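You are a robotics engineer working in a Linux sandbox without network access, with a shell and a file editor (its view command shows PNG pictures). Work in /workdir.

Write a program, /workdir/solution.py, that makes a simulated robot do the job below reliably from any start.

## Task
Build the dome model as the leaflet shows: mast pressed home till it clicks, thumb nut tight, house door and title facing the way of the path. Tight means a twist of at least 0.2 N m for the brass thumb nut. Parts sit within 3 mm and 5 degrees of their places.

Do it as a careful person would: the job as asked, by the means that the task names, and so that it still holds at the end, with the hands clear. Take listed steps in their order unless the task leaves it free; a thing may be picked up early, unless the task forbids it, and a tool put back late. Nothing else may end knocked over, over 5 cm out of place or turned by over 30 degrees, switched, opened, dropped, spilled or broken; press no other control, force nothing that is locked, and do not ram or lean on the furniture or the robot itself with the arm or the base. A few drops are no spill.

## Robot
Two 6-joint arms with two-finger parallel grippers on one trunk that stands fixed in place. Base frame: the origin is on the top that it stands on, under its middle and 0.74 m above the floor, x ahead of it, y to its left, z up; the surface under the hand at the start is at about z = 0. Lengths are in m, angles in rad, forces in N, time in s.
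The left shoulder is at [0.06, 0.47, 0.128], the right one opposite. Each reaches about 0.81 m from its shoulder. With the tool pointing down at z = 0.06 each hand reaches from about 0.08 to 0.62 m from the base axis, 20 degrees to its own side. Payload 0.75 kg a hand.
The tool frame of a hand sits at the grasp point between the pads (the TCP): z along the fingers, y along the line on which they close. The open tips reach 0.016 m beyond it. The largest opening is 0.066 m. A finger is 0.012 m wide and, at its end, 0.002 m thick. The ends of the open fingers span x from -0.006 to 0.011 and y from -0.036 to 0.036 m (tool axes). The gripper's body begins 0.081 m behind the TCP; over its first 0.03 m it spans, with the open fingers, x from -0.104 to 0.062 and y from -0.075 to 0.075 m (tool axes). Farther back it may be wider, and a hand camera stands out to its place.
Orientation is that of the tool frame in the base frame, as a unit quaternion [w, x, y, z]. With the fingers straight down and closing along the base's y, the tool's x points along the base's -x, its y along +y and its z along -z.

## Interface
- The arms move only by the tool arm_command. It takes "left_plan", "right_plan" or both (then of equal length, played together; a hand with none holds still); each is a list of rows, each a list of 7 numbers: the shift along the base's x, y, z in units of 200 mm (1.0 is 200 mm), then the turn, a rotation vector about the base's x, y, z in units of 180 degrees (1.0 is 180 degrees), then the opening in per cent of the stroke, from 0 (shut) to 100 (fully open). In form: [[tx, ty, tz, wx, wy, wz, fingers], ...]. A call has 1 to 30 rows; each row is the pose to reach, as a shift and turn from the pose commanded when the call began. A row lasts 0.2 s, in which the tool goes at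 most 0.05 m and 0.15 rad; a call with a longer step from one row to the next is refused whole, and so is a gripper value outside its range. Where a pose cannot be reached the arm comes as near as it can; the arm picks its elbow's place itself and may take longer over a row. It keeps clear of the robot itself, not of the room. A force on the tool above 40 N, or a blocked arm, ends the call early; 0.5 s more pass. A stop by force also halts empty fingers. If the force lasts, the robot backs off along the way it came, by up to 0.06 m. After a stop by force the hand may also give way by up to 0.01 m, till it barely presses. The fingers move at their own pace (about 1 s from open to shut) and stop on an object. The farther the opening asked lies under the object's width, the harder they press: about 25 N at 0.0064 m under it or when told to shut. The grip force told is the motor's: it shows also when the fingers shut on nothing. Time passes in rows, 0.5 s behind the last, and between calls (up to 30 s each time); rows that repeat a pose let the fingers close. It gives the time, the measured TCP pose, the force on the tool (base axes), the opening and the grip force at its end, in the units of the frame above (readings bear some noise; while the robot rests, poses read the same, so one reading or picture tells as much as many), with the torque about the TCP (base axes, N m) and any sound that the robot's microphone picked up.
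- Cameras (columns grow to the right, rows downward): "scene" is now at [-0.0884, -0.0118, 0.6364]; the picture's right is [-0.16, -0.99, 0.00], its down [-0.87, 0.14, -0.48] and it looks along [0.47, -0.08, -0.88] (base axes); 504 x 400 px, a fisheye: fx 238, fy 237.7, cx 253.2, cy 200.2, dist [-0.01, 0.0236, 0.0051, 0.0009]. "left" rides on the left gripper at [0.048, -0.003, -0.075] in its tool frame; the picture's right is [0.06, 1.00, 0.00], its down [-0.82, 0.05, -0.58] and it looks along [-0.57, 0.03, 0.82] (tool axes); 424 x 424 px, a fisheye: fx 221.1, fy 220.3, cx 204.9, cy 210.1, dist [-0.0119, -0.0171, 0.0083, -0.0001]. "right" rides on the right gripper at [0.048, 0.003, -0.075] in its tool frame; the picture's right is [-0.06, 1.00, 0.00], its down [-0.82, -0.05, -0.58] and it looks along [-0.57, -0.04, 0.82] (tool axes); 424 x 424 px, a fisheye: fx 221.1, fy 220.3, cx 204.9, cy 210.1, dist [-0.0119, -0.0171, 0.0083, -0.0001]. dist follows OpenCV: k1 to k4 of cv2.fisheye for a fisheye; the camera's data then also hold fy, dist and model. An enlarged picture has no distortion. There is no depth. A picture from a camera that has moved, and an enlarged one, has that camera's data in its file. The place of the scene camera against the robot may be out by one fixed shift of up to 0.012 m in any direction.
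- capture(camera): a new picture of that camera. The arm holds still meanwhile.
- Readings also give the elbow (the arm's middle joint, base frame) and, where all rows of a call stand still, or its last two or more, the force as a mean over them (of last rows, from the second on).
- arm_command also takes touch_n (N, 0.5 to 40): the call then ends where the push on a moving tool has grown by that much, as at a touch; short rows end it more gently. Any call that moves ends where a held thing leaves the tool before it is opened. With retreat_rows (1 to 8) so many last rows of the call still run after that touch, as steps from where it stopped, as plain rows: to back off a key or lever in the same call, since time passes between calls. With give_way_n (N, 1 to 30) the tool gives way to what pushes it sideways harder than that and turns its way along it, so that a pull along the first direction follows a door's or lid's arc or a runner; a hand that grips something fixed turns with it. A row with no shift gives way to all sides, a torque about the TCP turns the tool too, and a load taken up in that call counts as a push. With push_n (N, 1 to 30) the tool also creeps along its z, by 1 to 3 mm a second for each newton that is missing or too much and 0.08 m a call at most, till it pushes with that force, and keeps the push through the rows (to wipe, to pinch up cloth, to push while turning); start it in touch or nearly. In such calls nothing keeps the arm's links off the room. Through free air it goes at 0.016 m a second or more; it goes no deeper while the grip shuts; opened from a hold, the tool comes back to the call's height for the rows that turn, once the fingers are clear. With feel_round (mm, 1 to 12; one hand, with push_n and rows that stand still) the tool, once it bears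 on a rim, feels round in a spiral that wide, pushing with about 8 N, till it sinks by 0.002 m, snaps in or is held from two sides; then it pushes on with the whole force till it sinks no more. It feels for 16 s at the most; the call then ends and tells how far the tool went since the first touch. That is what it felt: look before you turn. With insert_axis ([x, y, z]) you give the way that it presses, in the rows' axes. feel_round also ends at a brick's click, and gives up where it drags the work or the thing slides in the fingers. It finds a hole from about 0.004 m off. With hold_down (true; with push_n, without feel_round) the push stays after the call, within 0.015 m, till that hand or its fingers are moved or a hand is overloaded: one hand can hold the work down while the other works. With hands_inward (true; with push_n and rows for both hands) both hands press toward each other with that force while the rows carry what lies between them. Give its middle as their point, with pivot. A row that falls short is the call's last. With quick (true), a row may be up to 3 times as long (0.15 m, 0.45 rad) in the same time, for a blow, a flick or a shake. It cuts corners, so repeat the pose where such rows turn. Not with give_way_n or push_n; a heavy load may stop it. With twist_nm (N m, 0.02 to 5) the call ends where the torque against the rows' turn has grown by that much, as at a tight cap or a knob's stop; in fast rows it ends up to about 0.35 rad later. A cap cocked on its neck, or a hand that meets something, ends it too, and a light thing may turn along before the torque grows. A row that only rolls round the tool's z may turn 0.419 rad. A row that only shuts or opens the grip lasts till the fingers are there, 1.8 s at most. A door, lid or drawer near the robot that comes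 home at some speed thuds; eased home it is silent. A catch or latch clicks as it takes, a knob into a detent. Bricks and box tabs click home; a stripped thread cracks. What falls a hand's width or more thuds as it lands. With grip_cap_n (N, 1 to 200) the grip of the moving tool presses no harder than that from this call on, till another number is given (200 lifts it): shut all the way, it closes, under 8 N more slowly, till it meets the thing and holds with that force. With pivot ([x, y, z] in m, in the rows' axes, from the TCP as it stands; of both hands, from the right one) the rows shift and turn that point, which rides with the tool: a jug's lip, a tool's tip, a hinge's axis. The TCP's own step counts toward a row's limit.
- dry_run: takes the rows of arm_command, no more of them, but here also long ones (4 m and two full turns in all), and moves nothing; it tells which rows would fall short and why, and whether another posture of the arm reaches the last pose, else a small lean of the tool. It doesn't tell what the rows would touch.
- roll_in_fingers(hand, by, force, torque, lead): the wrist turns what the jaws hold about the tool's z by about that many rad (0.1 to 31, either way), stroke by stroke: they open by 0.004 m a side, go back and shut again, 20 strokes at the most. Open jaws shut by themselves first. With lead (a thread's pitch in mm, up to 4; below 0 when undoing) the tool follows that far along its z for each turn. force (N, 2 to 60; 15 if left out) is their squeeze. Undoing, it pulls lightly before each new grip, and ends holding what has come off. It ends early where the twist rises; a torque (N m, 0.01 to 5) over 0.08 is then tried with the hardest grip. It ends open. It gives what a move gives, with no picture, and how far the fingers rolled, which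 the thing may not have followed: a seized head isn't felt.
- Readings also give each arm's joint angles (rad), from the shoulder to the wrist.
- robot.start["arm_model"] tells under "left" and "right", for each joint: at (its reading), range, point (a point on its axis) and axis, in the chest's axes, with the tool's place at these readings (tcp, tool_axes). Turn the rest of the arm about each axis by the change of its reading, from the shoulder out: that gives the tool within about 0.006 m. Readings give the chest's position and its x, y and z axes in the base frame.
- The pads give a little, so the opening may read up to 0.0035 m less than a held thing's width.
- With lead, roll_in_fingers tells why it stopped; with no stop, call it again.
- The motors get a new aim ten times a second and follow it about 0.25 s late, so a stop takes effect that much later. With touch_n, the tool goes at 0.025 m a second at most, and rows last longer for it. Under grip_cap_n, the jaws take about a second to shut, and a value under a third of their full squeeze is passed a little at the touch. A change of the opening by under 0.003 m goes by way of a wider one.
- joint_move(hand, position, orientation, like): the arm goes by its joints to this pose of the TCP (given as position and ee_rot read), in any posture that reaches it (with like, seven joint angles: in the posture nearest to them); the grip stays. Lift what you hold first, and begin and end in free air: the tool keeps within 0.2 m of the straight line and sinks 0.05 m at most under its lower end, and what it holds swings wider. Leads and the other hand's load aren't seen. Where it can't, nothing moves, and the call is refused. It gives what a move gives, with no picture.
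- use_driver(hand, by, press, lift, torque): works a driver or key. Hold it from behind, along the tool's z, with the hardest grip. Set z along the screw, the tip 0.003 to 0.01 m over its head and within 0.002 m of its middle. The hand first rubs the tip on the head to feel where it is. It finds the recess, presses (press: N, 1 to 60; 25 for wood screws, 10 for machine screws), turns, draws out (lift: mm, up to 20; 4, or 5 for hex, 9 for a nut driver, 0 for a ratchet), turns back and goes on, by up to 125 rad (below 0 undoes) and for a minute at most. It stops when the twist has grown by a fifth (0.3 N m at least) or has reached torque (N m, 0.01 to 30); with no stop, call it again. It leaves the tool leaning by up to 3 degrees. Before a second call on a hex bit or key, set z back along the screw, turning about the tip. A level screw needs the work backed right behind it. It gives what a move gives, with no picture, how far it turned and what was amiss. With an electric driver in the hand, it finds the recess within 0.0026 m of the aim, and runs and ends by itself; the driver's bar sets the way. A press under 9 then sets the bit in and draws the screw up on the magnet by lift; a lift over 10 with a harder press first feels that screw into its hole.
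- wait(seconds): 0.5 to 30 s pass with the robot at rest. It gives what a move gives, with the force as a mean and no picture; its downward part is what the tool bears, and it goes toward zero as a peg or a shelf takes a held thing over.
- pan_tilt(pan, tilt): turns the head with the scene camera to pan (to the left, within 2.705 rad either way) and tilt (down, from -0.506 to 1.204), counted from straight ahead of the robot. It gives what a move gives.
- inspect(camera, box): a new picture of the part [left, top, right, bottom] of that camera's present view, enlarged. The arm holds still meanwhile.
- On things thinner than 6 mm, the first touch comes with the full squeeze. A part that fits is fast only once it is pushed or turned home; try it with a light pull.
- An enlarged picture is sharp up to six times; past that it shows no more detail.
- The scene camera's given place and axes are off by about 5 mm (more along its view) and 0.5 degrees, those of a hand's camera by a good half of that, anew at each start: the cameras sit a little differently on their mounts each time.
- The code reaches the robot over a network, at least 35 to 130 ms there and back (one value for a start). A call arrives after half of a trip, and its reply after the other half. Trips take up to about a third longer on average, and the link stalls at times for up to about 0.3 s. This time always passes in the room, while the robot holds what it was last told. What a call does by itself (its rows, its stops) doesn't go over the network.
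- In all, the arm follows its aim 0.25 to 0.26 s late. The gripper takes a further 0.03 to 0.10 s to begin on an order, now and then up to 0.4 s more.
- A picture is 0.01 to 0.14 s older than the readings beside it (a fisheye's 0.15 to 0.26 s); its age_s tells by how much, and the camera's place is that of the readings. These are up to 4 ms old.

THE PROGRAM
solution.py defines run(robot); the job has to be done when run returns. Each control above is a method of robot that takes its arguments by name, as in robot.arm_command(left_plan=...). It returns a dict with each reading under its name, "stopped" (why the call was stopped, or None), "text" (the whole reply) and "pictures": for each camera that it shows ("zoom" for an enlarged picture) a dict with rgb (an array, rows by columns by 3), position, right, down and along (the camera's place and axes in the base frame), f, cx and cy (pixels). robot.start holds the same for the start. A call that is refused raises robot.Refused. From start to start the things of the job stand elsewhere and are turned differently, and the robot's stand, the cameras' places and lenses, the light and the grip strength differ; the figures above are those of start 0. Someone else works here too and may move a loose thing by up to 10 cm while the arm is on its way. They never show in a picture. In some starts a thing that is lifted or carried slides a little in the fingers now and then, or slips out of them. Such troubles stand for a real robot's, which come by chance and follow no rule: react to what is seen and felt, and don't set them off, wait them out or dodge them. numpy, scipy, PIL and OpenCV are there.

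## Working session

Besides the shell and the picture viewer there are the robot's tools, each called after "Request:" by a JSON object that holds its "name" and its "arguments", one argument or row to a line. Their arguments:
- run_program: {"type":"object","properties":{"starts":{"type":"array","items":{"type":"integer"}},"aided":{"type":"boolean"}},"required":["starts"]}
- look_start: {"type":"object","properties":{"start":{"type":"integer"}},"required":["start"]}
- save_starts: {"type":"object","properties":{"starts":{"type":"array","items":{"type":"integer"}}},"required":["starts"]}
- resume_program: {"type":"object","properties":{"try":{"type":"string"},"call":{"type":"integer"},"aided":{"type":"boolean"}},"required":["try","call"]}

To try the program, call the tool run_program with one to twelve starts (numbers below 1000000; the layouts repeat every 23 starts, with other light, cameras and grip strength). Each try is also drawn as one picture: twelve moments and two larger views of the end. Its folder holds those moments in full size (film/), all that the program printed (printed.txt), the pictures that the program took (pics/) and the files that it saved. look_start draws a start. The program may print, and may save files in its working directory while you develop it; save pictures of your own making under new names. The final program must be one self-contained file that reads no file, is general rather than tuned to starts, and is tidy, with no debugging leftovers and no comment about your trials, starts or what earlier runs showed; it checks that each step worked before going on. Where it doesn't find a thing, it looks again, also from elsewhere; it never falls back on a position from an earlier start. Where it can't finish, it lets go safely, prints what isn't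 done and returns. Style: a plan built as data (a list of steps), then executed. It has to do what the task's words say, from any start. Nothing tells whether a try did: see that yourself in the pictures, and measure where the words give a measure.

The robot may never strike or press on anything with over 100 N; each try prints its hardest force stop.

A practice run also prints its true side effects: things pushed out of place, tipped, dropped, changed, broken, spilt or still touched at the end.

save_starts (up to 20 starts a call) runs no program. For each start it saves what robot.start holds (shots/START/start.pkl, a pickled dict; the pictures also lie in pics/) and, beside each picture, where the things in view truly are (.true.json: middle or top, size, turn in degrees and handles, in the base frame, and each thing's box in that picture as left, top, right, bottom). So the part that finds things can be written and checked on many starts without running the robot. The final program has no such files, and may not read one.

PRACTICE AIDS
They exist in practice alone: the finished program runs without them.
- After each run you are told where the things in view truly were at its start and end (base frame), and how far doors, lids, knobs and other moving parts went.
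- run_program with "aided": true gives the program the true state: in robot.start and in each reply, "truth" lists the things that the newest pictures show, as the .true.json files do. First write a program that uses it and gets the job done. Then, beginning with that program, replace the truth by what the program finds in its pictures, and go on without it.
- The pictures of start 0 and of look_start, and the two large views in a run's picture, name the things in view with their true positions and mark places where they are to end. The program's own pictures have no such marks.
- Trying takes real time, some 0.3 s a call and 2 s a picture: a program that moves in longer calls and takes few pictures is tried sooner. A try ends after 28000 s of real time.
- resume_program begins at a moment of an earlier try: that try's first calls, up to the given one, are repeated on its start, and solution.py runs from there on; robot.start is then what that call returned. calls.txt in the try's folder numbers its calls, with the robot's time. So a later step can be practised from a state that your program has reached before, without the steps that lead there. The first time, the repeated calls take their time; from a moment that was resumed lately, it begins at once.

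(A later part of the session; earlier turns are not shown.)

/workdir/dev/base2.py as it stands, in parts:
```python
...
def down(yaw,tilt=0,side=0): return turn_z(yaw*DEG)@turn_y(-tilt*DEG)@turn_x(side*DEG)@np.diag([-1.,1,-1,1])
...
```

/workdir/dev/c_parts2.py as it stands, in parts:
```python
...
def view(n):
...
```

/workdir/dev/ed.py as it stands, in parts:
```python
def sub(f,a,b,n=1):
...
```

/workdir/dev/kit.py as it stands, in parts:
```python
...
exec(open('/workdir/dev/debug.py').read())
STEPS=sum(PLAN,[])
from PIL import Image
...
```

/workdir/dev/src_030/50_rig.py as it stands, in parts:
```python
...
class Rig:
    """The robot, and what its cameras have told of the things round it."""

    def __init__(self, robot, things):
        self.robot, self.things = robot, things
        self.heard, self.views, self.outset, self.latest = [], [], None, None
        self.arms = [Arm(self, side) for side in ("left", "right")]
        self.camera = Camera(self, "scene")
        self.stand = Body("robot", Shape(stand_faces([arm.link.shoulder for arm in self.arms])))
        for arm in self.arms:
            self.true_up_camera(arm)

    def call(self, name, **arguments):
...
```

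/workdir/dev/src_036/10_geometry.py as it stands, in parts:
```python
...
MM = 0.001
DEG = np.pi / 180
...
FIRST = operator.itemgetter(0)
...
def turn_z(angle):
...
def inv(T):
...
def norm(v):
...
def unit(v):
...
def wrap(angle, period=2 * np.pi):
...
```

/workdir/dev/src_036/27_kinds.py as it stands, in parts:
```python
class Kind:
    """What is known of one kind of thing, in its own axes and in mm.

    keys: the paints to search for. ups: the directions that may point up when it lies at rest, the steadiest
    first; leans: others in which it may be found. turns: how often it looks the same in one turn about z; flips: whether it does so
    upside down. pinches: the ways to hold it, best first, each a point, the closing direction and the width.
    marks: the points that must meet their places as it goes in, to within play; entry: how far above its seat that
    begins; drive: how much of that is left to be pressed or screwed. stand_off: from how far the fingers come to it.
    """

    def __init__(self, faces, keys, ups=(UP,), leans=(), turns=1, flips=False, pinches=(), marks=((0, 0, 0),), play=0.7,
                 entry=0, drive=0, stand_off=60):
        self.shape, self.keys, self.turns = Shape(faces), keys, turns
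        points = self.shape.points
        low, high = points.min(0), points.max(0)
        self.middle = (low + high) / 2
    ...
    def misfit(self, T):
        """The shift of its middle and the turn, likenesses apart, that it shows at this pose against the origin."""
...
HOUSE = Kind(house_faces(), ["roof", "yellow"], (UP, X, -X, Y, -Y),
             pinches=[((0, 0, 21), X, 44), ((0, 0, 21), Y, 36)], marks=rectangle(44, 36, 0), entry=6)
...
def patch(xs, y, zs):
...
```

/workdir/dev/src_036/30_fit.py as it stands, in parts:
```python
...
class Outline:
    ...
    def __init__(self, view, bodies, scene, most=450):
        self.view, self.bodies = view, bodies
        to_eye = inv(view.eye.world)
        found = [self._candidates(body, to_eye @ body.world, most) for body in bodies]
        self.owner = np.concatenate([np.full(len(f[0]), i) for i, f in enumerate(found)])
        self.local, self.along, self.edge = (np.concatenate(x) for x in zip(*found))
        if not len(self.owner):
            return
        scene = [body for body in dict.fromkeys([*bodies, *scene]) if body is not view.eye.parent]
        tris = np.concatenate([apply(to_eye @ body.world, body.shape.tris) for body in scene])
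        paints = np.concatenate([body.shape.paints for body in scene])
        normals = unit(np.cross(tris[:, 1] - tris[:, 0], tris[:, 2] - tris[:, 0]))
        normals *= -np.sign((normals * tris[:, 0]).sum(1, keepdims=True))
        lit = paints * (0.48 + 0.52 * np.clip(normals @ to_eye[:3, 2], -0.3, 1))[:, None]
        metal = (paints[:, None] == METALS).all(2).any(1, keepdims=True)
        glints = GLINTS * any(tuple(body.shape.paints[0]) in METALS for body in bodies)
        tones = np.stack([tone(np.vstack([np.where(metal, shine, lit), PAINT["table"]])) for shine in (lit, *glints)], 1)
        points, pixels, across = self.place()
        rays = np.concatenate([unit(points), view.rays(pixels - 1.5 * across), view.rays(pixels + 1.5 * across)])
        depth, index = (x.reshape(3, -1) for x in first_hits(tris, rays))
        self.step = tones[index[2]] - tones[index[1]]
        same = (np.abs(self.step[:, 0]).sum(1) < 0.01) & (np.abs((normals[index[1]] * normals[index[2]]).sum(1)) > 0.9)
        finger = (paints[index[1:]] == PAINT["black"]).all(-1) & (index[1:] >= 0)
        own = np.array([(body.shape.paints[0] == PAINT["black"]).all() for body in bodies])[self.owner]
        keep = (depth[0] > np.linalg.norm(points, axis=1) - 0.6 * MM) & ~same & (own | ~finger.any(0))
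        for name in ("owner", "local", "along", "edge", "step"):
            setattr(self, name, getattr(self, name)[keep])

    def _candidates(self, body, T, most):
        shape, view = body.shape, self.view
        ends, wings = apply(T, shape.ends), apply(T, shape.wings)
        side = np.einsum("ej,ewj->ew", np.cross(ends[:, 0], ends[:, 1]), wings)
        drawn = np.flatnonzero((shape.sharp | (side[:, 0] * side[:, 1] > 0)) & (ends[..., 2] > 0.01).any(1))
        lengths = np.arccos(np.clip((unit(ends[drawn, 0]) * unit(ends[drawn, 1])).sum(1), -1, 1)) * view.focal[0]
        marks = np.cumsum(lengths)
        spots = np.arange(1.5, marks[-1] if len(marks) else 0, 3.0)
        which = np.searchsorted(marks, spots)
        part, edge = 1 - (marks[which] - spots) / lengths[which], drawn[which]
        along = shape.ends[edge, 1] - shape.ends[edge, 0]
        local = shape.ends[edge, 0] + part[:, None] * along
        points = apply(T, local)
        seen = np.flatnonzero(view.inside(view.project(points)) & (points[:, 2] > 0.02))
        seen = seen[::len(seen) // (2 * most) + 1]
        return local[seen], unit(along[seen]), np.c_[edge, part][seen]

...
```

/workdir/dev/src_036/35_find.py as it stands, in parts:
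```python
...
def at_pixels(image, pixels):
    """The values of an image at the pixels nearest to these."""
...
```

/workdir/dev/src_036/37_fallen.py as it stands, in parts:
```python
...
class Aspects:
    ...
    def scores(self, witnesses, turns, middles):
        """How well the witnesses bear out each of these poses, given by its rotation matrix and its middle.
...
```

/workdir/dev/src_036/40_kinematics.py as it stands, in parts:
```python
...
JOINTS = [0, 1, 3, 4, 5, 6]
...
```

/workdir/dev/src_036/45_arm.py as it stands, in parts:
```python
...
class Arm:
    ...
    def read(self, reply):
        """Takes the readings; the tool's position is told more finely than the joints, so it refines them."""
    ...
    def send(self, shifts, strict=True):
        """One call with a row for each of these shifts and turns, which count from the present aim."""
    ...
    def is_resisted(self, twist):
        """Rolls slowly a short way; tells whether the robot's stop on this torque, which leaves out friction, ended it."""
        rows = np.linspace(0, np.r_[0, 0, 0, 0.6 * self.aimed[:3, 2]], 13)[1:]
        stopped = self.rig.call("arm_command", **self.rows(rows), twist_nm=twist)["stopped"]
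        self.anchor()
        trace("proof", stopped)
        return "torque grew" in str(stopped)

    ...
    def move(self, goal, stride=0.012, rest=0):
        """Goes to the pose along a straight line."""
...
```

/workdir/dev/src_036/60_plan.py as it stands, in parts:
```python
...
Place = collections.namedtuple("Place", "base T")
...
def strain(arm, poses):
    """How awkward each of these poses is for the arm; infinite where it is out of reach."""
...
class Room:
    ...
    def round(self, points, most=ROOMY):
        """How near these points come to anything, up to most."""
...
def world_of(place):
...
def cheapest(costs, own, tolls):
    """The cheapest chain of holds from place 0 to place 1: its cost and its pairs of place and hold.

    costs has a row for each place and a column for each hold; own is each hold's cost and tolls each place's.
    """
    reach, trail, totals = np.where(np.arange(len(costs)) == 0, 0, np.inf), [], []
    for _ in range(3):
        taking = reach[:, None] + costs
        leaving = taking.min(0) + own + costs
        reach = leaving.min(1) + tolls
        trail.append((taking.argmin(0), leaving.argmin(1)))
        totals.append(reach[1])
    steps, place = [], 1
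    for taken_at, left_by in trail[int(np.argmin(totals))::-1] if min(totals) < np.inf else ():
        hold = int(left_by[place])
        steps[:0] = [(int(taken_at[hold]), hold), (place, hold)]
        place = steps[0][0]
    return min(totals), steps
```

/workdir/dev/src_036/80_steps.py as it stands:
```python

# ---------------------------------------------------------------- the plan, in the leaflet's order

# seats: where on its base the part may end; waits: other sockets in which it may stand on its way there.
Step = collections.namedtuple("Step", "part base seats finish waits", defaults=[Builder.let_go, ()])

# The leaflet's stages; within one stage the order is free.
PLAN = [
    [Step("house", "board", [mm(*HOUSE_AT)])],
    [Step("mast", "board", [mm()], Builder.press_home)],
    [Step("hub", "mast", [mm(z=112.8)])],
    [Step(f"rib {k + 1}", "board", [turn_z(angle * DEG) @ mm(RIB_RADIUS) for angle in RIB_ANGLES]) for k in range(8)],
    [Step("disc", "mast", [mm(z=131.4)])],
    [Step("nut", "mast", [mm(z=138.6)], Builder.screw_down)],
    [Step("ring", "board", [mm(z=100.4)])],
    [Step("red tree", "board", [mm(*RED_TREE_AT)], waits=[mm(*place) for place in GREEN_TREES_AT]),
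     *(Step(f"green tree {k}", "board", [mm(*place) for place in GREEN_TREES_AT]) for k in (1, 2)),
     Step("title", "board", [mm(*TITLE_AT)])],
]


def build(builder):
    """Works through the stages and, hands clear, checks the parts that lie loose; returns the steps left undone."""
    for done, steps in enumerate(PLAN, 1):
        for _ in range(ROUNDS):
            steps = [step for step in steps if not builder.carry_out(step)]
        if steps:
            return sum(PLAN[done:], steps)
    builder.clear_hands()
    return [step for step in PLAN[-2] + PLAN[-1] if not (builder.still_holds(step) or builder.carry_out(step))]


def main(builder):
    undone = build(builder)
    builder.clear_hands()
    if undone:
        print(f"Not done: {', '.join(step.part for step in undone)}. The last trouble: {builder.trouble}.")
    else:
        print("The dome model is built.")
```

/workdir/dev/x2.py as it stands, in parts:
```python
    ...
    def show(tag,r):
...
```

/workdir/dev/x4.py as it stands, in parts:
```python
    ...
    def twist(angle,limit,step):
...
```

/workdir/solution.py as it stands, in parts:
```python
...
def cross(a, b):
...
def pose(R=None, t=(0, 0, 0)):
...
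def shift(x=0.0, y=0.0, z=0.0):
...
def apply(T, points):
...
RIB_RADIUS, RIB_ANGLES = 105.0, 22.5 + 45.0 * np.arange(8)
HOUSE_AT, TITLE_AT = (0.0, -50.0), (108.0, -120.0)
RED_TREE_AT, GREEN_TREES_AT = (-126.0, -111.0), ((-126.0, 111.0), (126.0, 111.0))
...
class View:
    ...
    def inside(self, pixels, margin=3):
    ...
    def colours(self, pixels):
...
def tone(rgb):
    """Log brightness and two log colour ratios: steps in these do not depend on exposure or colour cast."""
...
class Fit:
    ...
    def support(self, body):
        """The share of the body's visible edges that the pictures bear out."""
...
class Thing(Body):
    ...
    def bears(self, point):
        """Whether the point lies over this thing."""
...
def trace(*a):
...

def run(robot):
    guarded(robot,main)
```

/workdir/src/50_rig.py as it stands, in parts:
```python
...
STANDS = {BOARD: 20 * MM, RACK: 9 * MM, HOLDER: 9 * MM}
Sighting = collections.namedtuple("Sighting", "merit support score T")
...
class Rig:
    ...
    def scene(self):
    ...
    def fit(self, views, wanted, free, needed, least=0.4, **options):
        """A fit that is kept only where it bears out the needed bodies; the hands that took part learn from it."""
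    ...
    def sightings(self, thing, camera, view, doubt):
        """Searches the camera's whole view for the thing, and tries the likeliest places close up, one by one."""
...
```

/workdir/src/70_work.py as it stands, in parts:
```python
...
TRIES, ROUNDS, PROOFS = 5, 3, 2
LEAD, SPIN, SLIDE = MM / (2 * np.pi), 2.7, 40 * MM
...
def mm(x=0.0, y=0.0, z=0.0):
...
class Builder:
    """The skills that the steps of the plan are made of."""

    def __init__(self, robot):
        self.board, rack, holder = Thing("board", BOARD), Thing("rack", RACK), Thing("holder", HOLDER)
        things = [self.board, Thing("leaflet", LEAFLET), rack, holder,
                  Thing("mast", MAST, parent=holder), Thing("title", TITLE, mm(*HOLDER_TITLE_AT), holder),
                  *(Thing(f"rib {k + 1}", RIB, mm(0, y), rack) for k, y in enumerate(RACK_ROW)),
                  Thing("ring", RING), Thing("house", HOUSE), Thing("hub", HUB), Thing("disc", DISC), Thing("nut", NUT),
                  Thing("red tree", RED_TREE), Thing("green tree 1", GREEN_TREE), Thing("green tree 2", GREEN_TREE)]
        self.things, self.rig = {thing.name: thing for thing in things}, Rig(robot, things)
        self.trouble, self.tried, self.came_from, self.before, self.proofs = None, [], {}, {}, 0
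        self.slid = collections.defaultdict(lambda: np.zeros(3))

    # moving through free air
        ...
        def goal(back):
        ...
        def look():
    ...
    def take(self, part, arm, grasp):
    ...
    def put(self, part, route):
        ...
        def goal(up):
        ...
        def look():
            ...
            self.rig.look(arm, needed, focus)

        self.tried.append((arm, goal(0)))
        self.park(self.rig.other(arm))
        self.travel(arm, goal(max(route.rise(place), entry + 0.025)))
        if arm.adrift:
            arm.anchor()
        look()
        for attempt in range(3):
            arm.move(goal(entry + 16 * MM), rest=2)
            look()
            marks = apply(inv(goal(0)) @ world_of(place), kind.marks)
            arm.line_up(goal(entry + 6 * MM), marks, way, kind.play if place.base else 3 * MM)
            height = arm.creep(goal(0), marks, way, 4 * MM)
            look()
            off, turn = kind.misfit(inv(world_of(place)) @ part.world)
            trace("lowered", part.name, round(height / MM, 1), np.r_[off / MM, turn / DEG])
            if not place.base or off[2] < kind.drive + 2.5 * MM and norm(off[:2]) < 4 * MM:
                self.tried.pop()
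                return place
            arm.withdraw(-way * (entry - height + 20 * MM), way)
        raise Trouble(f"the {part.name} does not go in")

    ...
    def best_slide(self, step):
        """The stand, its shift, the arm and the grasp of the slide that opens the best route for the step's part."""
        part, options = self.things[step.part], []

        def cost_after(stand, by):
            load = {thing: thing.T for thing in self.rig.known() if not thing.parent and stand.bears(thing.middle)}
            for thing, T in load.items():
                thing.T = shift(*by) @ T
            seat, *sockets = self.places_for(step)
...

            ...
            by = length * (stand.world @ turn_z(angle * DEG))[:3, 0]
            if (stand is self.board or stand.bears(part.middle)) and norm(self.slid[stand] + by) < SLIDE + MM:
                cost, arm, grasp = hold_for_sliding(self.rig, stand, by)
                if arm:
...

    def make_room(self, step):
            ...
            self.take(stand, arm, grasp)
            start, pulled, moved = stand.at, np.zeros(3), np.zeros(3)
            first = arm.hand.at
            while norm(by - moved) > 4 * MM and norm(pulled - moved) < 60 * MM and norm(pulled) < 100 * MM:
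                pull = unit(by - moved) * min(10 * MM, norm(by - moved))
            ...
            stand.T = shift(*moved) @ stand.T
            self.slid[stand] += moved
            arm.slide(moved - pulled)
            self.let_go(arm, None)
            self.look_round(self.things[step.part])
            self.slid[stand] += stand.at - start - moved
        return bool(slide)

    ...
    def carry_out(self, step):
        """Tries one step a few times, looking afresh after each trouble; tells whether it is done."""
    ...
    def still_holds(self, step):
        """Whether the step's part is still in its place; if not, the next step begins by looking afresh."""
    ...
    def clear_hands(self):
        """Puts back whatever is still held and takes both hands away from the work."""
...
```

```bash
cd /workdir/dev; python - <<'E'
from ed import *
sub('src/45_arm.py','rows = np.linspace(0, np.r_[0, 0, 0, 0.6 * self.aimed[:3, 2]], 13)[1:]','rows = np.linspace(0, np.r_[0, 0, 0, 0.75 * self.aimed[:3, 2]], 16)[1:]')
sub('src/70_work.py','''        self.trouble, self.tried, self.came_from, self.before, self.proofs = None, [], {}, {}, 0
        self.slid = collections.defaultdict(lambda: np.zeros(3))
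''','''        self.trouble, self.tried, self.proofs = None, [], 0
        self.came_from, self.before, self.homes = {}, {}, {}
''')
sub('src/70_work.py','''    """The skills that the steps of the plan are made of."""
''','''    """The skills that the steps of the plan are made of.

    tried: the poses at which an arm has failed in the present step. proofs: how often the nut has stood a tight twist.
    came_from, before: each part's place, and the scene, before it was picked up. homes: where the stands first stood.
    """
''')
sub('src/70_work.py','''            if (stand is self.board or stand.bears(part.middle)) and norm(self.slid[stand] + by) < SLIDE + MM:
''','''            astray = norm(stand.at + by - self.homes.setdefault(stand, stand.at))
            if (stand is self.board or stand.bears(part.middle)) and astray < SLIDE + MM:
''')
sub('src/70_work.py','''            start, pulled, moved = stand.at, np.zeros(3), np.zeros(3)
            first = arm.hand.at
''','''            first, pulled, moved = arm.hand.at, np.zeros(3), np.zeros(3)
''')
sub('src/70_work.py','''            self.slid[stand] += moved
''','')
sub('src/70_work.py','''            self.slid[stand] += stand.at - start - moved
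''','')
open('/workdir/src/80_steps.py','w').write('''

# ---------------------------------------------------------------- the plan, in the leaflet's order

# stage: the leaflet's picture; within one the order is free. seats: where on its base the part may end.
# finish: what is done once it is there. waits: other sockets in which it may stand on its way.
Step = collections.namedtuple("Step", "stage part base seats finish waits", defaults=[Builder.let_go, ()])

RIB_SEATS = [turn_z(angle * DEG) @ mm(RIB_RADIUS) for angle in RIB_ANGLES]
GREEN_TREE_SEATS = [mm(*place) for place in GREEN_TREES_AT]

PLAN = [
    Step(2, "house", "board", [mm(*HOUSE_AT)]),
    Step(3, "mast", "board", [mm()], Builder.press_home),
    Step(4, "hub", "mast", [mm(z=112.8)]),
    *(Step(5, f"rib {k + 1}", "board", RIB_SEATS) for k in range(8)),
    Step(6, "disc", "mast", [mm(z=131.4)]),
    Step(7, "nut", "mast", [mm(z=138.6)], Builder.screw_down),
    Step(8, "ring", "board", [mm(z=100.4)]),
    Step(9, "red tree", "board", [mm(*RED_TREE_AT)], waits=GREEN_TREE_SEATS),
    Step(9, "green tree 1", "board", GREEN_TREE_SEATS),
    Step(9, "green tree 2", "board", GREEN_TREE_SEATS),
    Step(9, "title", "board", [mm(*TITLE_AT)]),
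]
FIRST_LOOSE_STAGE = 8


def execute(plan, builder):
    """Works through the stages and, hands clear, checks the parts that lie loose; returns the steps left undone."""
    for stage, steps in itertools.groupby(plan, key=FIRST):
        for _ in range(ROUNDS):
            steps = [step for step in steps if not builder.carry_out(step)]
        if steps:
            return steps + [step for step in plan if step.stage > stage]
    builder.clear_hands()
    loose = [step for step in plan if step.stage >= FIRST_LOOSE_STAGE]
    return [step for step in loose if not (builder.still_holds(step) or builder.carry_out(step))]


def main(builder):
    undone = execute(PLAN, builder)
    builder.clear_hands()
    if undone:
        print(f"Not done: {', '.join(step.part for step in undone)}. The last trouble: {builder.trouble}.")
    else:
        print("The dome model is built.")
''')
sub('dev/kit.py','STEPS=sum(PLAN,[])','STEPS=PLAN')
s=open('/workdir/src/10_geometry.py').read()
open('/workdir/src/10_geometry.py','w').write('''"""Builds the dome model as its leaflet shows.

Each thing is known by its shape. It is found by colour, and its edges are then fitted to the pictures of all three
cameras, which also tell where the hands truly are. For each step of PLAN, at the end of this file, an arm and a grasp
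are chosen; the part is picked up, lined up over its seat by sight, lowered, let go and checked with a fresh look.
"""
'''+s)
E
cat > final.py <<'E'
import glob,re,ast
s=''.join(open(f).read() for f in sorted(glob.glob('/workdir/src/[0-8]*.py')))
s=''.join(l for l in s.splitlines(True) if not re.match(r'\s*trace(_fit|_dbg)?\(',l))
assert s.count('def main(builder):\n')==1
s=s.replace('def main(builder):\n','def run(robot):\n    builder = Builder(robot)\n')
assert 'trace' not in s
tree=ast.parse(s); open('/workdir/solution.py','w').write(s)
import collections
names=collections.Counter(re.findall(r'[A-Za-z_]\w*',s))
defs=[n.name for n in ast.walk(tree) if isinstance(n,(ast.FunctionDef,ast.ClassDef))]+[t.id for n in tree.body if isinstance(n,ast.Assign) for x in n.targets for t in ast.walk(x) if isinstance(t,ast.Name)]+[a.asname or a.name for n in tree.body if isinstance(n,(ast.Import,ast.ImportFrom)) for a in n.names]
print('once:',[d for d in defs if names[d]<2])
for f in ast.walk(tree):
    if isinstance(f,ast.FunctionDef):
        st={n.id for n in ast.walk(f) if isinstance(n,ast.Name) and isinstance(n.ctx,ast.Store)}|{a.arg for a in f.args.args}; ld={n.id for n in ast.walk(f) if isinstance(n,ast.Name) and isinstance(n.ctx,ast.Load)}
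        if st-ld-{'_','self'}: print('unused',f.name,st-ld-{'_','self'})
at={n.attr for n in ast.walk(tree) if isinstance(n,ast.Attribute) and isinstance(n.ctx,ast.Store)}-{n.attr for n in ast.walk(tree) if isinstance(n,ast.Attribute) and isinstance(n.ctx,ast.Load)}; print('attrs never read',at)
print(len(s.splitlines()),'lines; longest',max(map(len,s.splitlines())),'over 125:',sum(len(l)>125 for l in s.splitlines()))
E
python final.py; cat ../src/10_geometry.py ../src/20_shapes.py | sed -n 1,230p; cat ../src/37_fallen.py ../src/40_kinematics.py
```

```text
once: ['wrap']
unused put {'turn', 'attempt'}
attrs never read {'edge', 'limits'}
2318 lines; longest 142 over 125: 24
"""Builds the dome model as its leaflet shows.

Each thing is known by its shape. It is found by colour, and its edges are then fitted to the pictures of all three
cameras, which also tell where the hands truly are. For each step of PLAN, at the end of this file, an arm and a grasp
are chosen; the part is picked up, lined up over its seat by sight, lowered, let go and checked with a fresh look.
"""
import collections
import contextlib
import functools
import itertools
import operator
import re

import cv2
import numpy as np
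from scipy.linalg import block_diag
from scipy.spatial import cKDTree
from scipy.spatial.transform import Rotation

MM = 0.001
DEG = np.pi / 180
X, Y, UP = np.eye(3)
FIRST = operator.itemgetter(0)


# ---------------------------------------------------------------- geometry

def rot(vector):
    return cv2.Rodrigues(np.asarray(vector, float))[0]


def rotvec(R):
    return Rotation.from_matrix(R[:3, :3]).as_rotvec()


def squared_up(axes):
    """The rotation whose columns are nearest to these three axes."""
    u, _, v = np.linalg.svd(np.array(axes, float).T)
    return u @ v


def cross(a, b):
    return np.array([a[1] * b[2] - a[2] * b[1], a[2] * b[0] - a[0] * b[2], a[0] * b[1] - a[1] * b[0]])


def pose(R=None, t=(0, 0, 0)):
    T = np.eye(4)
    T[:3, 3] = t
    if R is not None:
        T[:3, :3] = R[:3, :3]
    return T


def shift(x=0.0, y=0.0, z=0.0):
    return pose(None, (x, y, z))


def turn_x(angle):
    return pose(rot((angle, 0, 0)))


def turn_y(angle):
    return pose(rot((0, angle, 0)))


def turn_z(angle):
    return pose(rot((0, 0, angle)))


def inv(T):
    return pose(T[:3, :3].T, -T[:3, :3].T @ T[:3, 3])


def apply(T, points):
    return np.asarray(points, float) @ T[:3, :3].T + T[:3, 3]


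def nudge(six):
    """The pose of a shift (first three numbers) and a rotation vector (last three)."""
    return pose(rot(six[3:]), six[:3])


def six_of(T):
    return np.r_[T[:3, 3], rotvec(T)]


def norm(v):
    return float(np.linalg.norm(v))


def unit(v):
    v = np.asarray(v, float)
    return v / np.maximum(np.linalg.norm(v, axis=-1, keepdims=True), 1e-12)


def wrap(angle, period=2 * np.pi):
    return (angle + period / 2) % period - period / 2


def heading(v):
    return float(np.arctan2(v[1], v[0]))


def angle_between(a, b):
    return float(np.arctan2(norm(cross(a, b)), np.dot(a, b)))


def swing(a, b):
    """The smallest rotation that takes direction a to direction b."""
    return rot(unit(cross(a, b)) * angle_between(a, b))


def spread(xy, z, tilt, yaw):
    """The covariance of a pose in its own axes, from standard deviations in mm and degrees."""
    return np.diag([xy * MM, xy * MM, z * MM, tilt * DEG, tilt * DEG, yaw * DEG]) ** 2


def spread_about(T, cov):
    """The covariance of a body's pose in its own axes, from that of a frame which is at T on the body."""
    R = T[:3, :3]
    carry = np.block([[R, np.cross(T[:3, 3], R.T).T], [np.zeros((3, 3)), R]])
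    return carry @ cov @ carry.T


def ball(centre, radius):
    return centre + radius * np.vstack([np.eye(3), -np.eye(3)])


# ---------------------------------------------------------------- shapes (all sizes in mm)

PAINT = {
    "table": (118, 121, 119), "lawn": (98, 122, 66), "sand": (196, 183, 150), "pine": (228, 186, 125),
    "orange": (236, 126, 58), "grey": (122, 122, 124), "ply": (205, 155, 92), "burnt": (128, 88, 62),
    "walnut": (132, 78, 50), "steel": (235, 235, 232), "white": (225, 224, 212), "brass": (100, 75, 28),
    "teal": (50, 122, 117), "yellow": (190, 160, 40), "roof": (180, 96, 70), "dark": (34, 34, 36),
    "navy": (50, 54, 84), "green": (66, 130, 68), "red": (190, 62, 48), "black": (30, 29, 27),
    "knurl": (150, 112, 40),
}
METALS, GLINTS = (PAINT["brass"], PAINT["knurl"]), ((240, 205, 120), (255, 252, 225))


class Shape:
    """A surface of flat convex faces, each a pair of corner points and paint."""

    def __init__(self, faces):
        tris, paints, found = [], [], {}
        for corners, paint in faces:
            corners = np.asarray(corners, float) * MM
            normal = unit(np.cross(corners, np.roll(corners, -1, 0)).sum(0))
            for i in range(1, len(corners) - 1):
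                tris.append(corners[[0, i, i + 1]])
                paints.append(PAINT[paint])
            for a, b in zip(corners, np.roll(corners, -1, 0)):
                key = frozenset((tuple(np.round(a, 7)), tuple(np.round(b, 7))))
                if len(key) == 2:
                    found.setdefault(key, (a, b, []))[2].append((corners.mean(0), normal, paint))
        self.tris, self.paints = np.array(tris), np.array(paints, float)
        edges = list(found.values())
        self.ends = np.array([(a, b) for a, b, _ in edges])
        self.wings = np.array([(f[0][0], f[-1][0]) for _, _, f in edges])
        self.sharp = np.array([len(f) != 2 or f[0][2] != f[1][2] or abs(f[0][1] @ f[1][1]) < 0.87
                               for _, _, f in edges])
        self.points = np.unique(np.round(self.tris.reshape(-1, 3), 5), axis=0)

    @functools.cache
    def cloud(self, spacing=3 * MM):
        """Points all over the surface, about that far apart."""
        points = []
        for a, b, c in self.tris:
            steps = [np.linspace(0, 1, int(length / spacing * 1.5) + 2) for length in (max(norm(b - a), norm(c - a)), norm(c - b))]
            s, t = (grid.reshape(-1, 1) for grid in np.meshgrid(*steps))
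            points.append(a + s * (b - a + t * (c - b)))
        points = np.concatenate([self.points, *points])
        return points[np.unique(np.round(points / spacing), axis=0, return_index=True)[1]]


def rectangle(width, depth, z):
    return np.array([(-1, -1, 0), (1, -1, 0), (1, 1, 0), (-1, 1, 0)]) * (width / 2, depth / 2, 0) + (0, 0, z)


def circle(radius, z, sides=32):
    a = np.arange(sides) * 2 * np.pi / sides
    return np.c_[radius * np.cos(a), radius * np.sin(a), np.full(sides, z)]


def loft(rings, paint, capped=True):
    """The faces that join a row of rings; paint is one name, or one for each band."""
    paints = [paint] * (len(rings) - 1) if isinstance(paint, str) else paint
    faces = [(rings[0], paints[0]), (rings[-1], paints[-1])] if capped else []
    for low, high, band in zip(rings, rings[1:], paints):
        faces += [([low[i - 1], low[i], high[i], high[i - 1]], band) for i in range(len(low))]
    return faces


def block(width, depth, low, high, paint):
    return loft([rectangle(width, depth, low), rectangle(width, depth, high)], paint)


def tube(outer, inner, low, high, paint, sides=32, bore=None):
    rings = [circle(r, z, sides) for r, z in ((outer, low), (outer, high), (inner, high), (inner, low), (outer, low))]
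    return loft(rings, [paint, paint, bore or paint, paint], capped=False)


def slab(width, depth, low, high, bevel, paint):
    """A block whose upper and lower edges are bevelled."""
    sizes = ((bevel, low), (0, low + bevel), (0, high - bevel), (bevel, high))
    return loft([rectangle(width - 2 * e, depth - 2 * e, z) for e, z in sizes], paint)


def pocket(width, depth, wall, height, flare, lead, paint):
    """Four walls round a rectangular hole whose mouth widens by flare over the depth lead."""
    sizes = ((wall, 0), (wall, height), (flare, height), (0, height - lead), (0, 0))
    return loft([rectangle(width + 2 * e, depth + 2 * e, z) for e, z in sizes], paint, capped=False)


def put(faces, x=0.0, y=0.0, z=0.0, yaw=0.0):
    T = shift(x, y, z) @ turn_z(yaw * DEG)
    return [(apply(T, corners), paint) for corners, paint in faces]


# ---------------------------------------------------------------- searching for a part that may lie anyhow

def changes(old, new):
    """For each pixel of two pictures from one place, how surely it shows something else now: 0 to 1."""
    off = tone(new.smooth) - tone(old.smooth)
    off -= np.median(off, axis=(0, 1))
    return (1 - np.exp(-0.5 * ((off / (0.14, 0.06, 0.06)) ** 2).sum(-1))).astype(np.float32)


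class Aspects:
    """How a part looks from all round: for each direction, the area that it shows and points spread over that."""

    def __init__(self, kind):
        self.kind, rng, found = kind, np.random.default_rng(0), []
        self.paints, painted = np.unique(kind.shape.paints, axis=0, return_inverse=True)
        rays = unit(np.c_[rng.uniform(-kind.radius, kind.radius, (4000, 2)), np.ones(4000)])
        self.directions = unit(rng.normal(size=(300, 3)))
        for direction in self.directions:
            T = pose(swing(direction, -UP), UP) @ shift(*-kind.middle)
            depth, index = first_hits(apply(T, kind.shape.tris), rays)
            hits = np.resize(np.flatnonzero(index >= 0), 64)
            found.append(((index >= 0).mean(), apply(inv(T), rays[hits] * depth[hits, None]) - kind.middle, painted.ravel()[index[hits]]))
        areas, self.points, self.painted = map(np.array, zip(*found))
        self.areas = areas / areas.mean()

    def scores(self, witnesses, turns, middles):
        """How well the witnesses bear out each of these poses, given by its rotation matrix and its middle.

        A pose in which the first witness shows the part floating clear of everything loses by that.
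        """
        total = 0
        for witness in witnesses:
            to_eye = inv(witness.view.eye.world)
            R, t = to_eye[:3, :3] @ turns, apply(to_eye, middles)[:, None]
            side = (-(t @ R)[:, 0] @ self.directions.T).argmax(1)
            evidence, free = witness.evidence(self.points[side] @ R.swapaxes(1, 2) + t, self.painted[side])
            total += self.areas[side] * (evidence * (free > -3 * MM)).mean(1)
            total -= 8 * np.maximum(0, free.min(1) - 12 * MM) * (witness is witnesses[0])
        return total

    def likeliest(self, witnesses, places):
        """The poses that the witnesses bear out best, climbed to from many that pass through these places."""
        kind, rng, count = self.kind, np.random.default_rng(0), 30000
        turns, corners = Rotation.random(count, 0).as_matrix(), self.points[:, 0]
        middles = rng.choice(places, count) - (turns @ rng.choice(corners, count)[..., None])[..., 0]
        for stage, size in enumerate(np.geomspace(0.16, 0.03, 24)):
            if stage % 4 == 0:
                for witness in witnesses:
                    witness.blur(0.4 * size * kind.radius, np.mean(places, 0))
            middles[:, 2] -= np.minimum(0, (turns[:, 2] @ corners.T).min(1) + middles[:, 2])
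            scores = self.scores(witnesses, turns, middles).reshape(-1, 12 if stage else 1)
            kept = (scores.argmax(1) + scores.shape[1] * np.arange(len(scores)))[np.argsort(-scores.max(1))[:int(900 * 0.88 ** stage)]]
            best = [(score, pose(R, middle - R @ kind.middle)) for score, R, middle in zip(scores.ravel()[kept], turns[kept], middles[kept])]
            steps = size * rng.normal(size=(len(kept), 12, 6)) * np.linspace(0, 1, 12)[:, None]
            turns = Rotation.from_rotvec(2 * steps.reshape(-1, 6)[:, 3:]).as_matrix() @ turns[kept].repeat(12, 0)
            middles = kind.radius * steps.reshape(-1, 6)[:, :3] + middles[kept].repeat(12, 0)
        return best


class Witness:
    """How much more each pixel of a view looks like each of some paints than like the known scene.

    changed may tell for any pixels how surely they show something new; below zero, it cannot tell.
    """

    def __init__(self, view, balance, paints, scene, changed=None):
        self.view, self.step = view, 3 if view.dist is None else 2
        pixels = np.stack(np.meshgrid(*(np.arange(0, size, self.step) for size in view.size)), -1)
        scene, inside = [body for body in scene if body is not view.eye.parent], view.inside(pixels, 1)
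        tris = np.concatenate([apply(inv(view.eye.world) @ body.world, body.shape.tris) for body in scene])
        self.depth, behind = np.zeros(inside.shape), np.full(inside.shape, -1)
        self.depth[inside], behind[inside] = first_hits(tris, view.rays(pixels[inside]))
        self.depth = np.minimum(self.depth, np.linalg.norm(view.on_level(pixels, 0) - view.eye.at, axis=-1))
        grounds, ground = np.unique(np.vstack([*(body.shape.paints for body in scene), PAINT["table"]]), axis=0, return_inverse=True)
        tones = tone(view.colours(pixels) * balance)
        usual = np.choose(ground.ravel()[behind], [likeness(tones, paint) for paint in grounds])
        likes = np.array([likeness(tones, paint) for paint in paints])
        self.sharp = 0.5 * (likes - usual) - 0.1 * (1 - likes.max(0))
        if changed:
            new = changed(pixels)
            self.sharp = np.where(new < 0, self.sharp, (0.3 + 0.7 * likes) * new - 0.8 * np.maximum(1 - new, 0.4 * usual))
        self.maps = self.sharp = self.sharp.astype(np.float32)

    def blur(self, metres, place):
        """Spreads the good pixels by so much at this place."""
        width = metres / norm(place - self.view.eye.at) * self.view.focal[0] / self.step
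        self.maps = np.array([cv2.GaussianBlur(m + cv2.dilate(m, np.ones((2 * int(width) + 1,) * 2)), (0, 0), width) / 2 for m in self.sharp])

    def evidence(self, points, painted):
        """For points in the camera's axes, each of one of the paints; also how much room is free behind each."""
        cell = at_pixels(np.arange(self.depth.size).reshape(self.depth.shape), self.view.project(points) / self.step)
        return self.maps.reshape(len(self.maps), -1)[painted, cell], self.depth.ravel()[cell] - np.linalg.norm(points, axis=-1)


# ---------------------------------------------------------------- the arms

JOINTS = [0, 1, 3, 4, 5, 6]


def angle_about(axis, a, b):
    """The turn about the axis that takes direction a nearest to direction b."""
    return np.arctan2(np.cross(a, b) @ axis, (a * b).sum(-1) - (a @ axis) * (b @ axis))


def turns_about(axis, angles):
    K, angles = np.cross(np.eye(3), axis), np.asarray(angles)[..., None, None]
    return np.eye(3) + np.sin(angles) * K + (1 - np.cos(angles)) * (K @ K)


def gap_between(here, there):
    """The shift and the turn from one pose to another, in base axes."""
    return np.r_[there[:3, 3] - here[:3, 3], rotvec(there[:3, :3] @ here[:3, :3].T)]


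def moved_by(T, six):
    return pose(rot(six[3:]) @ T[:3, :3], T[:3, 3] + six[:3])


def tool_reading(reply, side):
    w, x, y, z = reply[side + "_ee_rot"]
    return pose(Rotation.from_quat([x, y, z, w]).as_matrix(), reply[side + "_position"])


def camera_reading(picture):
    return pose(squared_up([picture["right"], picture["down"], picture["along"]]), picture["position"])


class Linkage:
    """The kinematics of one arm, in the base frame."""

    def __init__(self, model, chest):
        self.limits = np.array(model["range"])[JOINTS]
        self.points, self.axes = np.array(model["point"])[JOINTS] + chest, unit(np.array(model["axis"])[JOINTS])
        self.tool = pose(squared_up(model["tool_axes"]), np.array(model["tcp"]) + chest)
        tool, self.points, axes = self.frames(-np.array(model["at"])[JOINTS])
        # With all joints at zero the arm stands upright in one plane; this takes the rounding out of the model.
        self.points[:, 1], self.points[2:, 0] = self.points[1, 1], self.points[2, 0]
        self.axes, self.tool = np.round(axes), pose(np.round(tool), (*self.points[2, :2], tool[2, 3]))
        self.shoulder = self.points[1]
        self.wrist = apply(inv(self.tool), self.points[4])

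    def frames(self, q):
        """The tool's pose, and each joint's point and axis."""
        R, t, points, axes = np.eye(3), np.zeros(3), np.empty((6, 3)), np.empty((6, 3))
        for i, (point, axis) in enumerate(zip(self.points, self.axes)):
            points[i], axes[i] = R @ point + t, R @ axis
            R = R @ rot(axis * q[i])
            t = points[i] - R @ point
        return pose(R, t) @ self.tool, points, axes

    def forward(self, q):
        return self.frames(q)[0]

    def jacobian(self, q):
        T, points, axes = self.frames(q)
        return T, np.c_[np.cross(axes, T[:3, 3] - points), axes].T

    def inverse(self, goals):
        """The joint angles, elbow up and wrist bent down, for one pose or an array of them; NaN where too far."""
        axes, upper, lower = self.axes, self.points[2] - self.shoulder, self.points[4] - self.points[2]
        span = goals[..., :3, :3] @ self.wrist + goals[..., :3, 3] - self.shoulder
        bend = ((span ** 2).sum(-1) - upper @ upper - lower @ lower) / (2 * norm(upper) * norm(lower))
        waist = angle_about(axes[0], cross(axes[1], UP), span)
        elbow = np.arccos(np.where(np.abs(bend) < 1, bend, np.nan)) - angle_about(axes[2], upper, lower)
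        R = turns_about(axes[0], -waist)
        shoulder = angle_about(axes[1], upper + turns_about(axes[2], elbow) @ lower, (R @ span[..., None])[..., 0])
        rest = turns_about(axes[2], -elbow) @ turns_about(axes[1], -shoulder) @ R @ goals[..., :3, :3] @ self.tool[:3, :3].T
        pitch = np.arccos(np.clip(rest @ axes[5] @ axes[5], -1, 1))
        roll = angle_about(axes[3], turns_about(axes[4], pitch) @ axes[5], rest @ axes[5])
        spin = angle_about(axes[5], axes[4], turns_about(axes[4], -pitch) @ turns_about(axes[3], -roll) @ rest @ axes[4])
        return np.stack([waist, shoulder, elbow, roll, pitch, spin], -1)
```

```bash
cd /workdir/dev; python - <<'E'
from ed import *
sub('src/10_geometry.py','''def wrap(angle, period=2 * np.pi):
    return (angle + period / 2) % period - period / 2


''','')
sub('src/40_kinematics.py','''        self.limits = np.array(model["range"])[JOINTS]
''','')
sub('src/30_fit.py','self.local, self.along, self.edge = (','self.local, self.along = (')
sub('src/30_fit.py','("owner", "local", "along", "edge", "step")','("owner", "local", "along", "step")')
sub('src/30_fit.py','return local[seen], unit(along[seen]), np.c_[edge, part][seen]','return local[seen], unit(along[seen])')
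sub('src/70_work.py','''        for attempt in range(3):
            arm.move(goal(entry''','''        for _ in range(3):
            arm.move(goal(entry''')
sub('src/70_work.py','''            off, turn = kind.misfit(inv(world_of(place)) @ part.world)
            trace("lowered", part.name, round(height / MM, 1), np.r_[off / MM, turn / DEG])''','''            off = kind.misfit(inv(world_of(place)) @ part.world)[0]
            trace("lowered", part.name, round(height / MM, 1), np.r_[off / MM, kind.misfit(inv(world_of(place)) @ part.world)[1] / DEG])''')
E
python final.py; cd ..; grep -n "" src/*.py | grep -v "trace" | awk -F: '{l=$0; sub(/^[^:]*:[0-9]+:/,"",l); if (length(l)>124) print $1":"$2":"l}'
```

```text
once: []
attrs never read set()
2313 lines; longest 142 over 125: 24
src/20_shapes.py:44:            steps = [np.linspace(0, 1, int(length / spacing * 1.5) + 2) for length in (max(norm(b - a), norm(c - a)), norm(c - b))]
src/25_parts.py:115:    return [face for x0, x1, depth, low, high in boxes for face in put(block(x1 - x0, depth, low, high, "black"), (x0 + x1) / 2)]
src/27_kinds.py:7:    first; leans: others in which it may be found. turns: how often it looks the same in one turn about z; flips: whether it does so
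src/27_kinds.py:55:HOLDER = Kind(holder_faces(), ["pine", "walnut"], pinches=[((0, y, 8.5), axis, 20.5) for y in (0, 60, 120) for axis in (X, Y)])
src/27_kinds.py:59:MAST = Kind(mast_faces(), ["walnut"], (X, UP), turns=4, pinches=[((0, 0, z), X, 14) for z in (95, 65, 35)], entry=16, drive=3.5)
src/27_kinds.py:67:NUT = Kind(nut_faces(), ["brass"], (UP, -UP, X), turns=12, pinches=[((0, 0, 9.5), X, 28)], entry=13, drive=6.5, stand_off=40)
src/27_kinds.py:96:FRONTS = {HOUSE: (patch((-11, -9, -7, 6, 9, 12), -18.6, (17, 19.5, 22)), patch((-18, -1, 18), -18.6, range(12, 29, 4)), door_shows),
src/35_find.py:6:SHADES = {PAINT["brass"]: (-0.45, 0.5), PAINT["knurl"]: (-0.8, 0.3), PAINT["walnut"]: (-0.8, 0.0), PAINT["white"]: (-0.2, 0.15)}
src/35_find.py:72:        return tone(self.view.colours(pixels) * self.balance), self.view.inside(pixels, 0) & ~at_pixels(self.covered, pixels)
src/37_fallen.py:24:            found.append(((index >= 0).mean(), apply(inv(T), rays[hits] * depth[hits, None]) - kind.middle, painted.ravel()[index[hits]]))
src/37_fallen.py:54:            kept = (scores.argmax(1) + scores.shape[1] * np.arange(len(scores)))[np.argsort(-scores.max(1))[:int(900 * 0.88 ** stage)]]
src/37_fallen.py:55:            best = [(score, pose(R, middle - R @ kind.middle)) for score, R, middle in zip(scores.ravel()[kept], turns[kept], middles[kept])]
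src/37_fallen.py:76:        grounds, ground = np.unique(np.vstack([*(body.shape.paints for body in scene), PAINT["table"]]), axis=0, return_inverse=True)
src/37_fallen.py:89:        self.maps = np.array([cv2.GaussianBlur(m + cv2.dilate(m, np.ones((2 * int(width) + 1,) * 2)), (0, 0), width) / 2 for m in self.sharp])
src/37_fallen.py:94:        return self.maps.reshape(len(self.maps), -1)[painted, cell], self.depth.ravel()[cell] - np.linalg.norm(points, axis=-1)
src/45_arm.py:226:            askew = norm(turn) > turn_within * ease or np.linalg.norm(aside - aside.mean(0), axis=1).max() > 0.7 * within * ease
src/45_arm.py:231:            by = aside.mean(0) + (ahead - 3 * MM * (attempt == 0)) * way - cross(turn, self.hand.T[:3, :3] @ np.mean(points, 0))
src/45_arm.py:233:            self.send([*np.linspace(0, top, int(norm(top[:3]) / 0.01) + 2)[1:], *(top + share * run_up for share in RUN_UP)])
src/50_rig.py:46:    """The robot, and what its cameras have told of the things round it; latched: the mast's catch was last heard to take."""
src/50_rig.py:118:                  and self.fit(views, wanted, {thing: 6 * cov for thing, cov in free.items()}, needed, reaches=(36, 12, 4), tries=20))
src/50_rig.py:147:        tris = np.concatenate([apply(to_eye @ body.world, body.shape.tris) for body in self.scene() if body is not view.eye.parent])
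src/50_rig.py:304:        views = [close] + [arm.camera.close_up(ball(apply(found[0][1], kind.middle), 1.4 * kind.radius)) for arm in self.arms]
src/50_rig.py:310:            sightings.append(Sighting(fit.support(part) + 0.2 * score / max(found[0][0], 0.1), fit.support(part), score, part.T))
src/60_plan.py:191:            cost[fine] = strain(arm, np.array([hands, hands @ shift(z=-self.part.kind.stand_off), shift(z=rise) @ hands])).max(0)
src/60_plan.py:200:        for T in [hand @ shift(z=-grasp.stand_off * k / 3) for k in (1, 2, 3)] + [shift(z=z) @ hand for z in (0.015, rise / 2, rise)]:
src/70_work.py:103:            lost = [thing for thing in things if (thing.kind in STANDS) == stands and not (thing.known and rig.still_there(thing))]
src/70_work.py:303:        return sorted(free, key=lambda place: -norm(world_of(place)[:3, 3] - shoulder)) + [Place(base, T) for T in step.waits]
src/70_work.py:321:        for stand, length, angle in itertools.product(self.rig.stands(), (0.6 * SLIDE, 0.8 * SLIDE, SLIDE), np.arange(0, 360, 22.5)):
```

```bash
cd /workdir/dev; cp ../solution.py /tmp/before.py; python - <<'E'
import re
from ed import sub
def brk(f,n_text,at):
    """breaks the line that holds n_text before `at`, aligned after the innermost open bracket"""
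    p='/workdir/src/'+f; L=open(p).read().split('\n'); i=[k for k,l in enumerate(L) if n_text in l]; assert len(i)==1,(f,n_text,i); i=i[0]
    l=L[i]; j=l.index(at); st=[]
    for k,c in enumerate(l[:j]):
        if c in '([{': st.append(k)
        elif c in ')]}' and st: st.pop()
    ind=st[-1]+1 if st else len(l)-len(l.lstrip())
    L[i:i+1]=[l[:j].rstrip(),' '*ind+l[j:]]; open(p,'w').write('\n'.join(L))
brk('20_shapes.py','steps = [np.linspace(0, 1, int(length','for length in')
brk('25_parts.py','return [face for x0, x1, depth','for face in put')
brk('27_kinds.py','HOLDER = Kind(','pinches=')
brk('27_kinds.py','MAST = Kind(','pinches=')
brk('27_kinds.py','NUT = Kind(','pinches=')
brk('27_kinds.py','FRONTS = {HOUSE','patch((-18, -1')
brk('35_find.py','SHADES = {','PAINT["walnut"]')
brk('37_fallen.py','found.append(((index','painted.ravel()')
brk('37_fallen.py','best = [(score, pose(R','for score, R')
brk('37_fallen.py','grounds, ground = np.unique','axis=0, return')
brk('37_fallen.py','self.maps = np.array([cv2','for m in')
brk('45_arm.py','self.send([*np.linspace(0, top','*(top + share')
brk('50_rig.py','tris = np.concatenate([apply(to_eye @ body.world','for body in')
brk('50_rig.py','and self.fit(views, wanted, {thing: 6','reaches=(36')
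brk('50_rig.py','views = [close] + [arm.camera','for arm in')
brk('70_work.py','lost = [thing for thing in things','if (thing.kind in STANDS)')
brk('70_work.py','for stand, length, angle in itertools','np.arange(0, 360')
E
python final.py; python - <<'E'
import ast
print(ast.dump(ast.parse(open('/tmp/before.py').read()))==ast.dump(ast.parse(open('/workdir/solution.py').read())))
E
python - <<'E'
from ed import sub
sub('src/27_kinds.py','''    keys: the paints to search for. ups: the directions that may point up when it lies at rest, the steadiest
    first; leans: others in which it may be found. turns: how often it looks the same in one turn about z; flips: whether it does so
    upside down. pinches: the ways to hold it, best first, each a point, the closing direction and the width.
''','''    keys: the paints to search for.
    ups: the directions that may point up when it lies at rest, the steadiest first; leans: others that it may show.
    turns: how often it looks the same in one turn about z; flips: whether it does so upside down.
    pinches: the ways to hold it, best first, each a point, the closing direction and the width.
''')
sub('src/35_find.py','''        return tone(self.view.colours(pixels) * self.balance), self.view.inside(pixels, 0) & ~at_pixels(self.covered, pixels)''','''        clear = self.view.inside(pixels, 0) & ~at_pixels(self.covered, pixels)
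        return tone(self.view.colours(pixels) * self.balance), clear''')
sub('src/37_fallen.py','''            kept = (scores.argmax(1) + scores.shape[1] * np.arange(len(scores)))[np.argsort(-scores.max(1))[:int(900 * 0.88 ** stage)]]''','''            leaders = np.argsort(-scores.max(1))[:int(900 * 0.88 ** stage)]
            kept = (scores.argmax(1) + scores.shape[1] * np.arange(len(scores)))[leaders]''')
sub('src/37_fallen.py','''        return self.maps.reshape(len(self.maps), -1)[painted, cell], self.depth.ravel()[cell] - np.linalg.norm(points, axis=-1)''','''        free = self.depth.ravel()[cell] - np.linalg.norm(points, axis=-1)
        return self.maps.reshape(len(self.maps), -1)[painted, cell], free''')
sub('src/45_arm.py','''            askew = norm(turn) > turn_within * ease or np.linalg.norm(aside - aside.mean(0), axis=1).max() > 0.7 * within * ease''','''            uneven = np.linalg.norm(aside - aside.mean(0), axis=1).max()
            askew = norm(turn) > turn_within * ease or uneven > 0.7 * within * ease''')
sub('src/45_arm.py','''            by = aside.mean(0) + (ahead - 3 * MM * (attempt == 0)) * way - cross(turn, self.hand.T[:3, :3] @ np.mean(points, 0))''','''            lever = self.hand.T[:3, :3] @ np.mean(points, 0)
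            by = aside.mean(0) + (ahead - 3 * MM * (attempt == 0)) * way - cross(turn, lever)''')
sub('src/50_rig.py','''"""The robot, and what its cameras have told of the things round it; latched: the mast's catch was last heard to take."""''','''"""The robot, and what its cameras have told of the things round it.

    latched: the mast's catch was last heard to take. outset, latest: the first and the newest snapshot of the scene.
    """''')
sub('src/50_rig.py','''            sightings.append(Sighting(fit.support(part) + 0.2 * score / max(found[0][0], 0.1), fit.support(part), score, part.T))''','''            support = fit.support(part)
            sightings.append(Sighting(support + 0.2 * score / max(found[0][0], 0.1), support, score, part.T))''')
sub('src/60_plan.py','''            cost[fine] = strain(arm, np.array([hands, hands @ shift(z=-self.part.kind.stand_off), shift(z=rise) @ hands])).max(0)''','''            passed = np.array([hands, hands @ shift(z=-self.part.kind.stand_off), shift(z=rise) @ hands])
            cost[fine] = strain(arm, passed).max(0)''')
sub('src/60_plan.py','''        for T in [hand @ shift(z=-grasp.stand_off * k / 3) for k in (1, 2, 3)] + [shift(z=z) @ hand for z in (0.015, rise / 2, rise)]:''','''        coming = [hand @ shift(z=-grasp.stand_off * k / 3) for k in (1, 2, 3)]
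        for T in coming + [shift(z=z) @ hand for z in (0.015, rise / 2, rise)]:''')
sub('src/70_work.py','''        return sorted(free, key=lambda place: -norm(world_of(place)[:3, 3] - shoulder)) + [Place(base, T) for T in step.waits]''','''        free.sort(key=lambda place: -norm(world_of(place)[:3, 3] - shoulder))
        return free + [Place(base, T) for T in step.waits]''')
E
python final.py; cd ..; python -c "import solution as s; print(len(s.PLAN), s.PLAN[0][:3])"; grep -n "#" solution.py | cut -c1-150; rm -rf dev/src_037; cp -r src dev/src_037; cp solution.py dev/final_037.py
```

```text
once: []
attrs never read set()
2330 lines; longest 135 over 125: 9
True
once: []
attrs never read set()
2343 lines; longest 124 over 125: 0
18 (2, 'house', 'board')
26:# ---------------------------------------------------------------- geometry
125:# ---------------------------------------------------------------- shapes (all sizes in mm)
316:# Cuts through a finger, in the tool's axes: z, least x, greatest x, inner y, outer y (y from the pad outward).
420:# Turns after which a thing looks nearly the same but does not fit.
444:# ---------------------------------------------------------------- fitting shapes to pictures
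700:# ---------------------------------------------------------------- searching pictures by colour
830:# ---------------------------------------------------------------- searching for a part that may lie anyhow
930:# ---------------------------------------------------------------- the arms
970:        # With all joints at zero the arm stands upright in one plane; this takes the rounding out of the model.
1264:# ---------------------------------------------------------------- what is where
1591:# ---------------------------------------------------------------- choosing grasps and ways
1875:# ---------------------------------------------------------------- the work
1881:# For the left hand: position, heading and lean of the poses from which its camera looks; the first is its rest.
1919:    # moving through free air
1946:    # finding things
1997:    # picking up
2033:    # putting in
2163:    # whole steps
2299:# ---------------------------------------------------------------- the plan, in the leaflet's order
2301:# stage: the leaflet's picture; within one the order is free. seats: where on its base the part may end.
2302:# finish: what is done once it is there. waits: other sockets in which it may stand on its way.
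```

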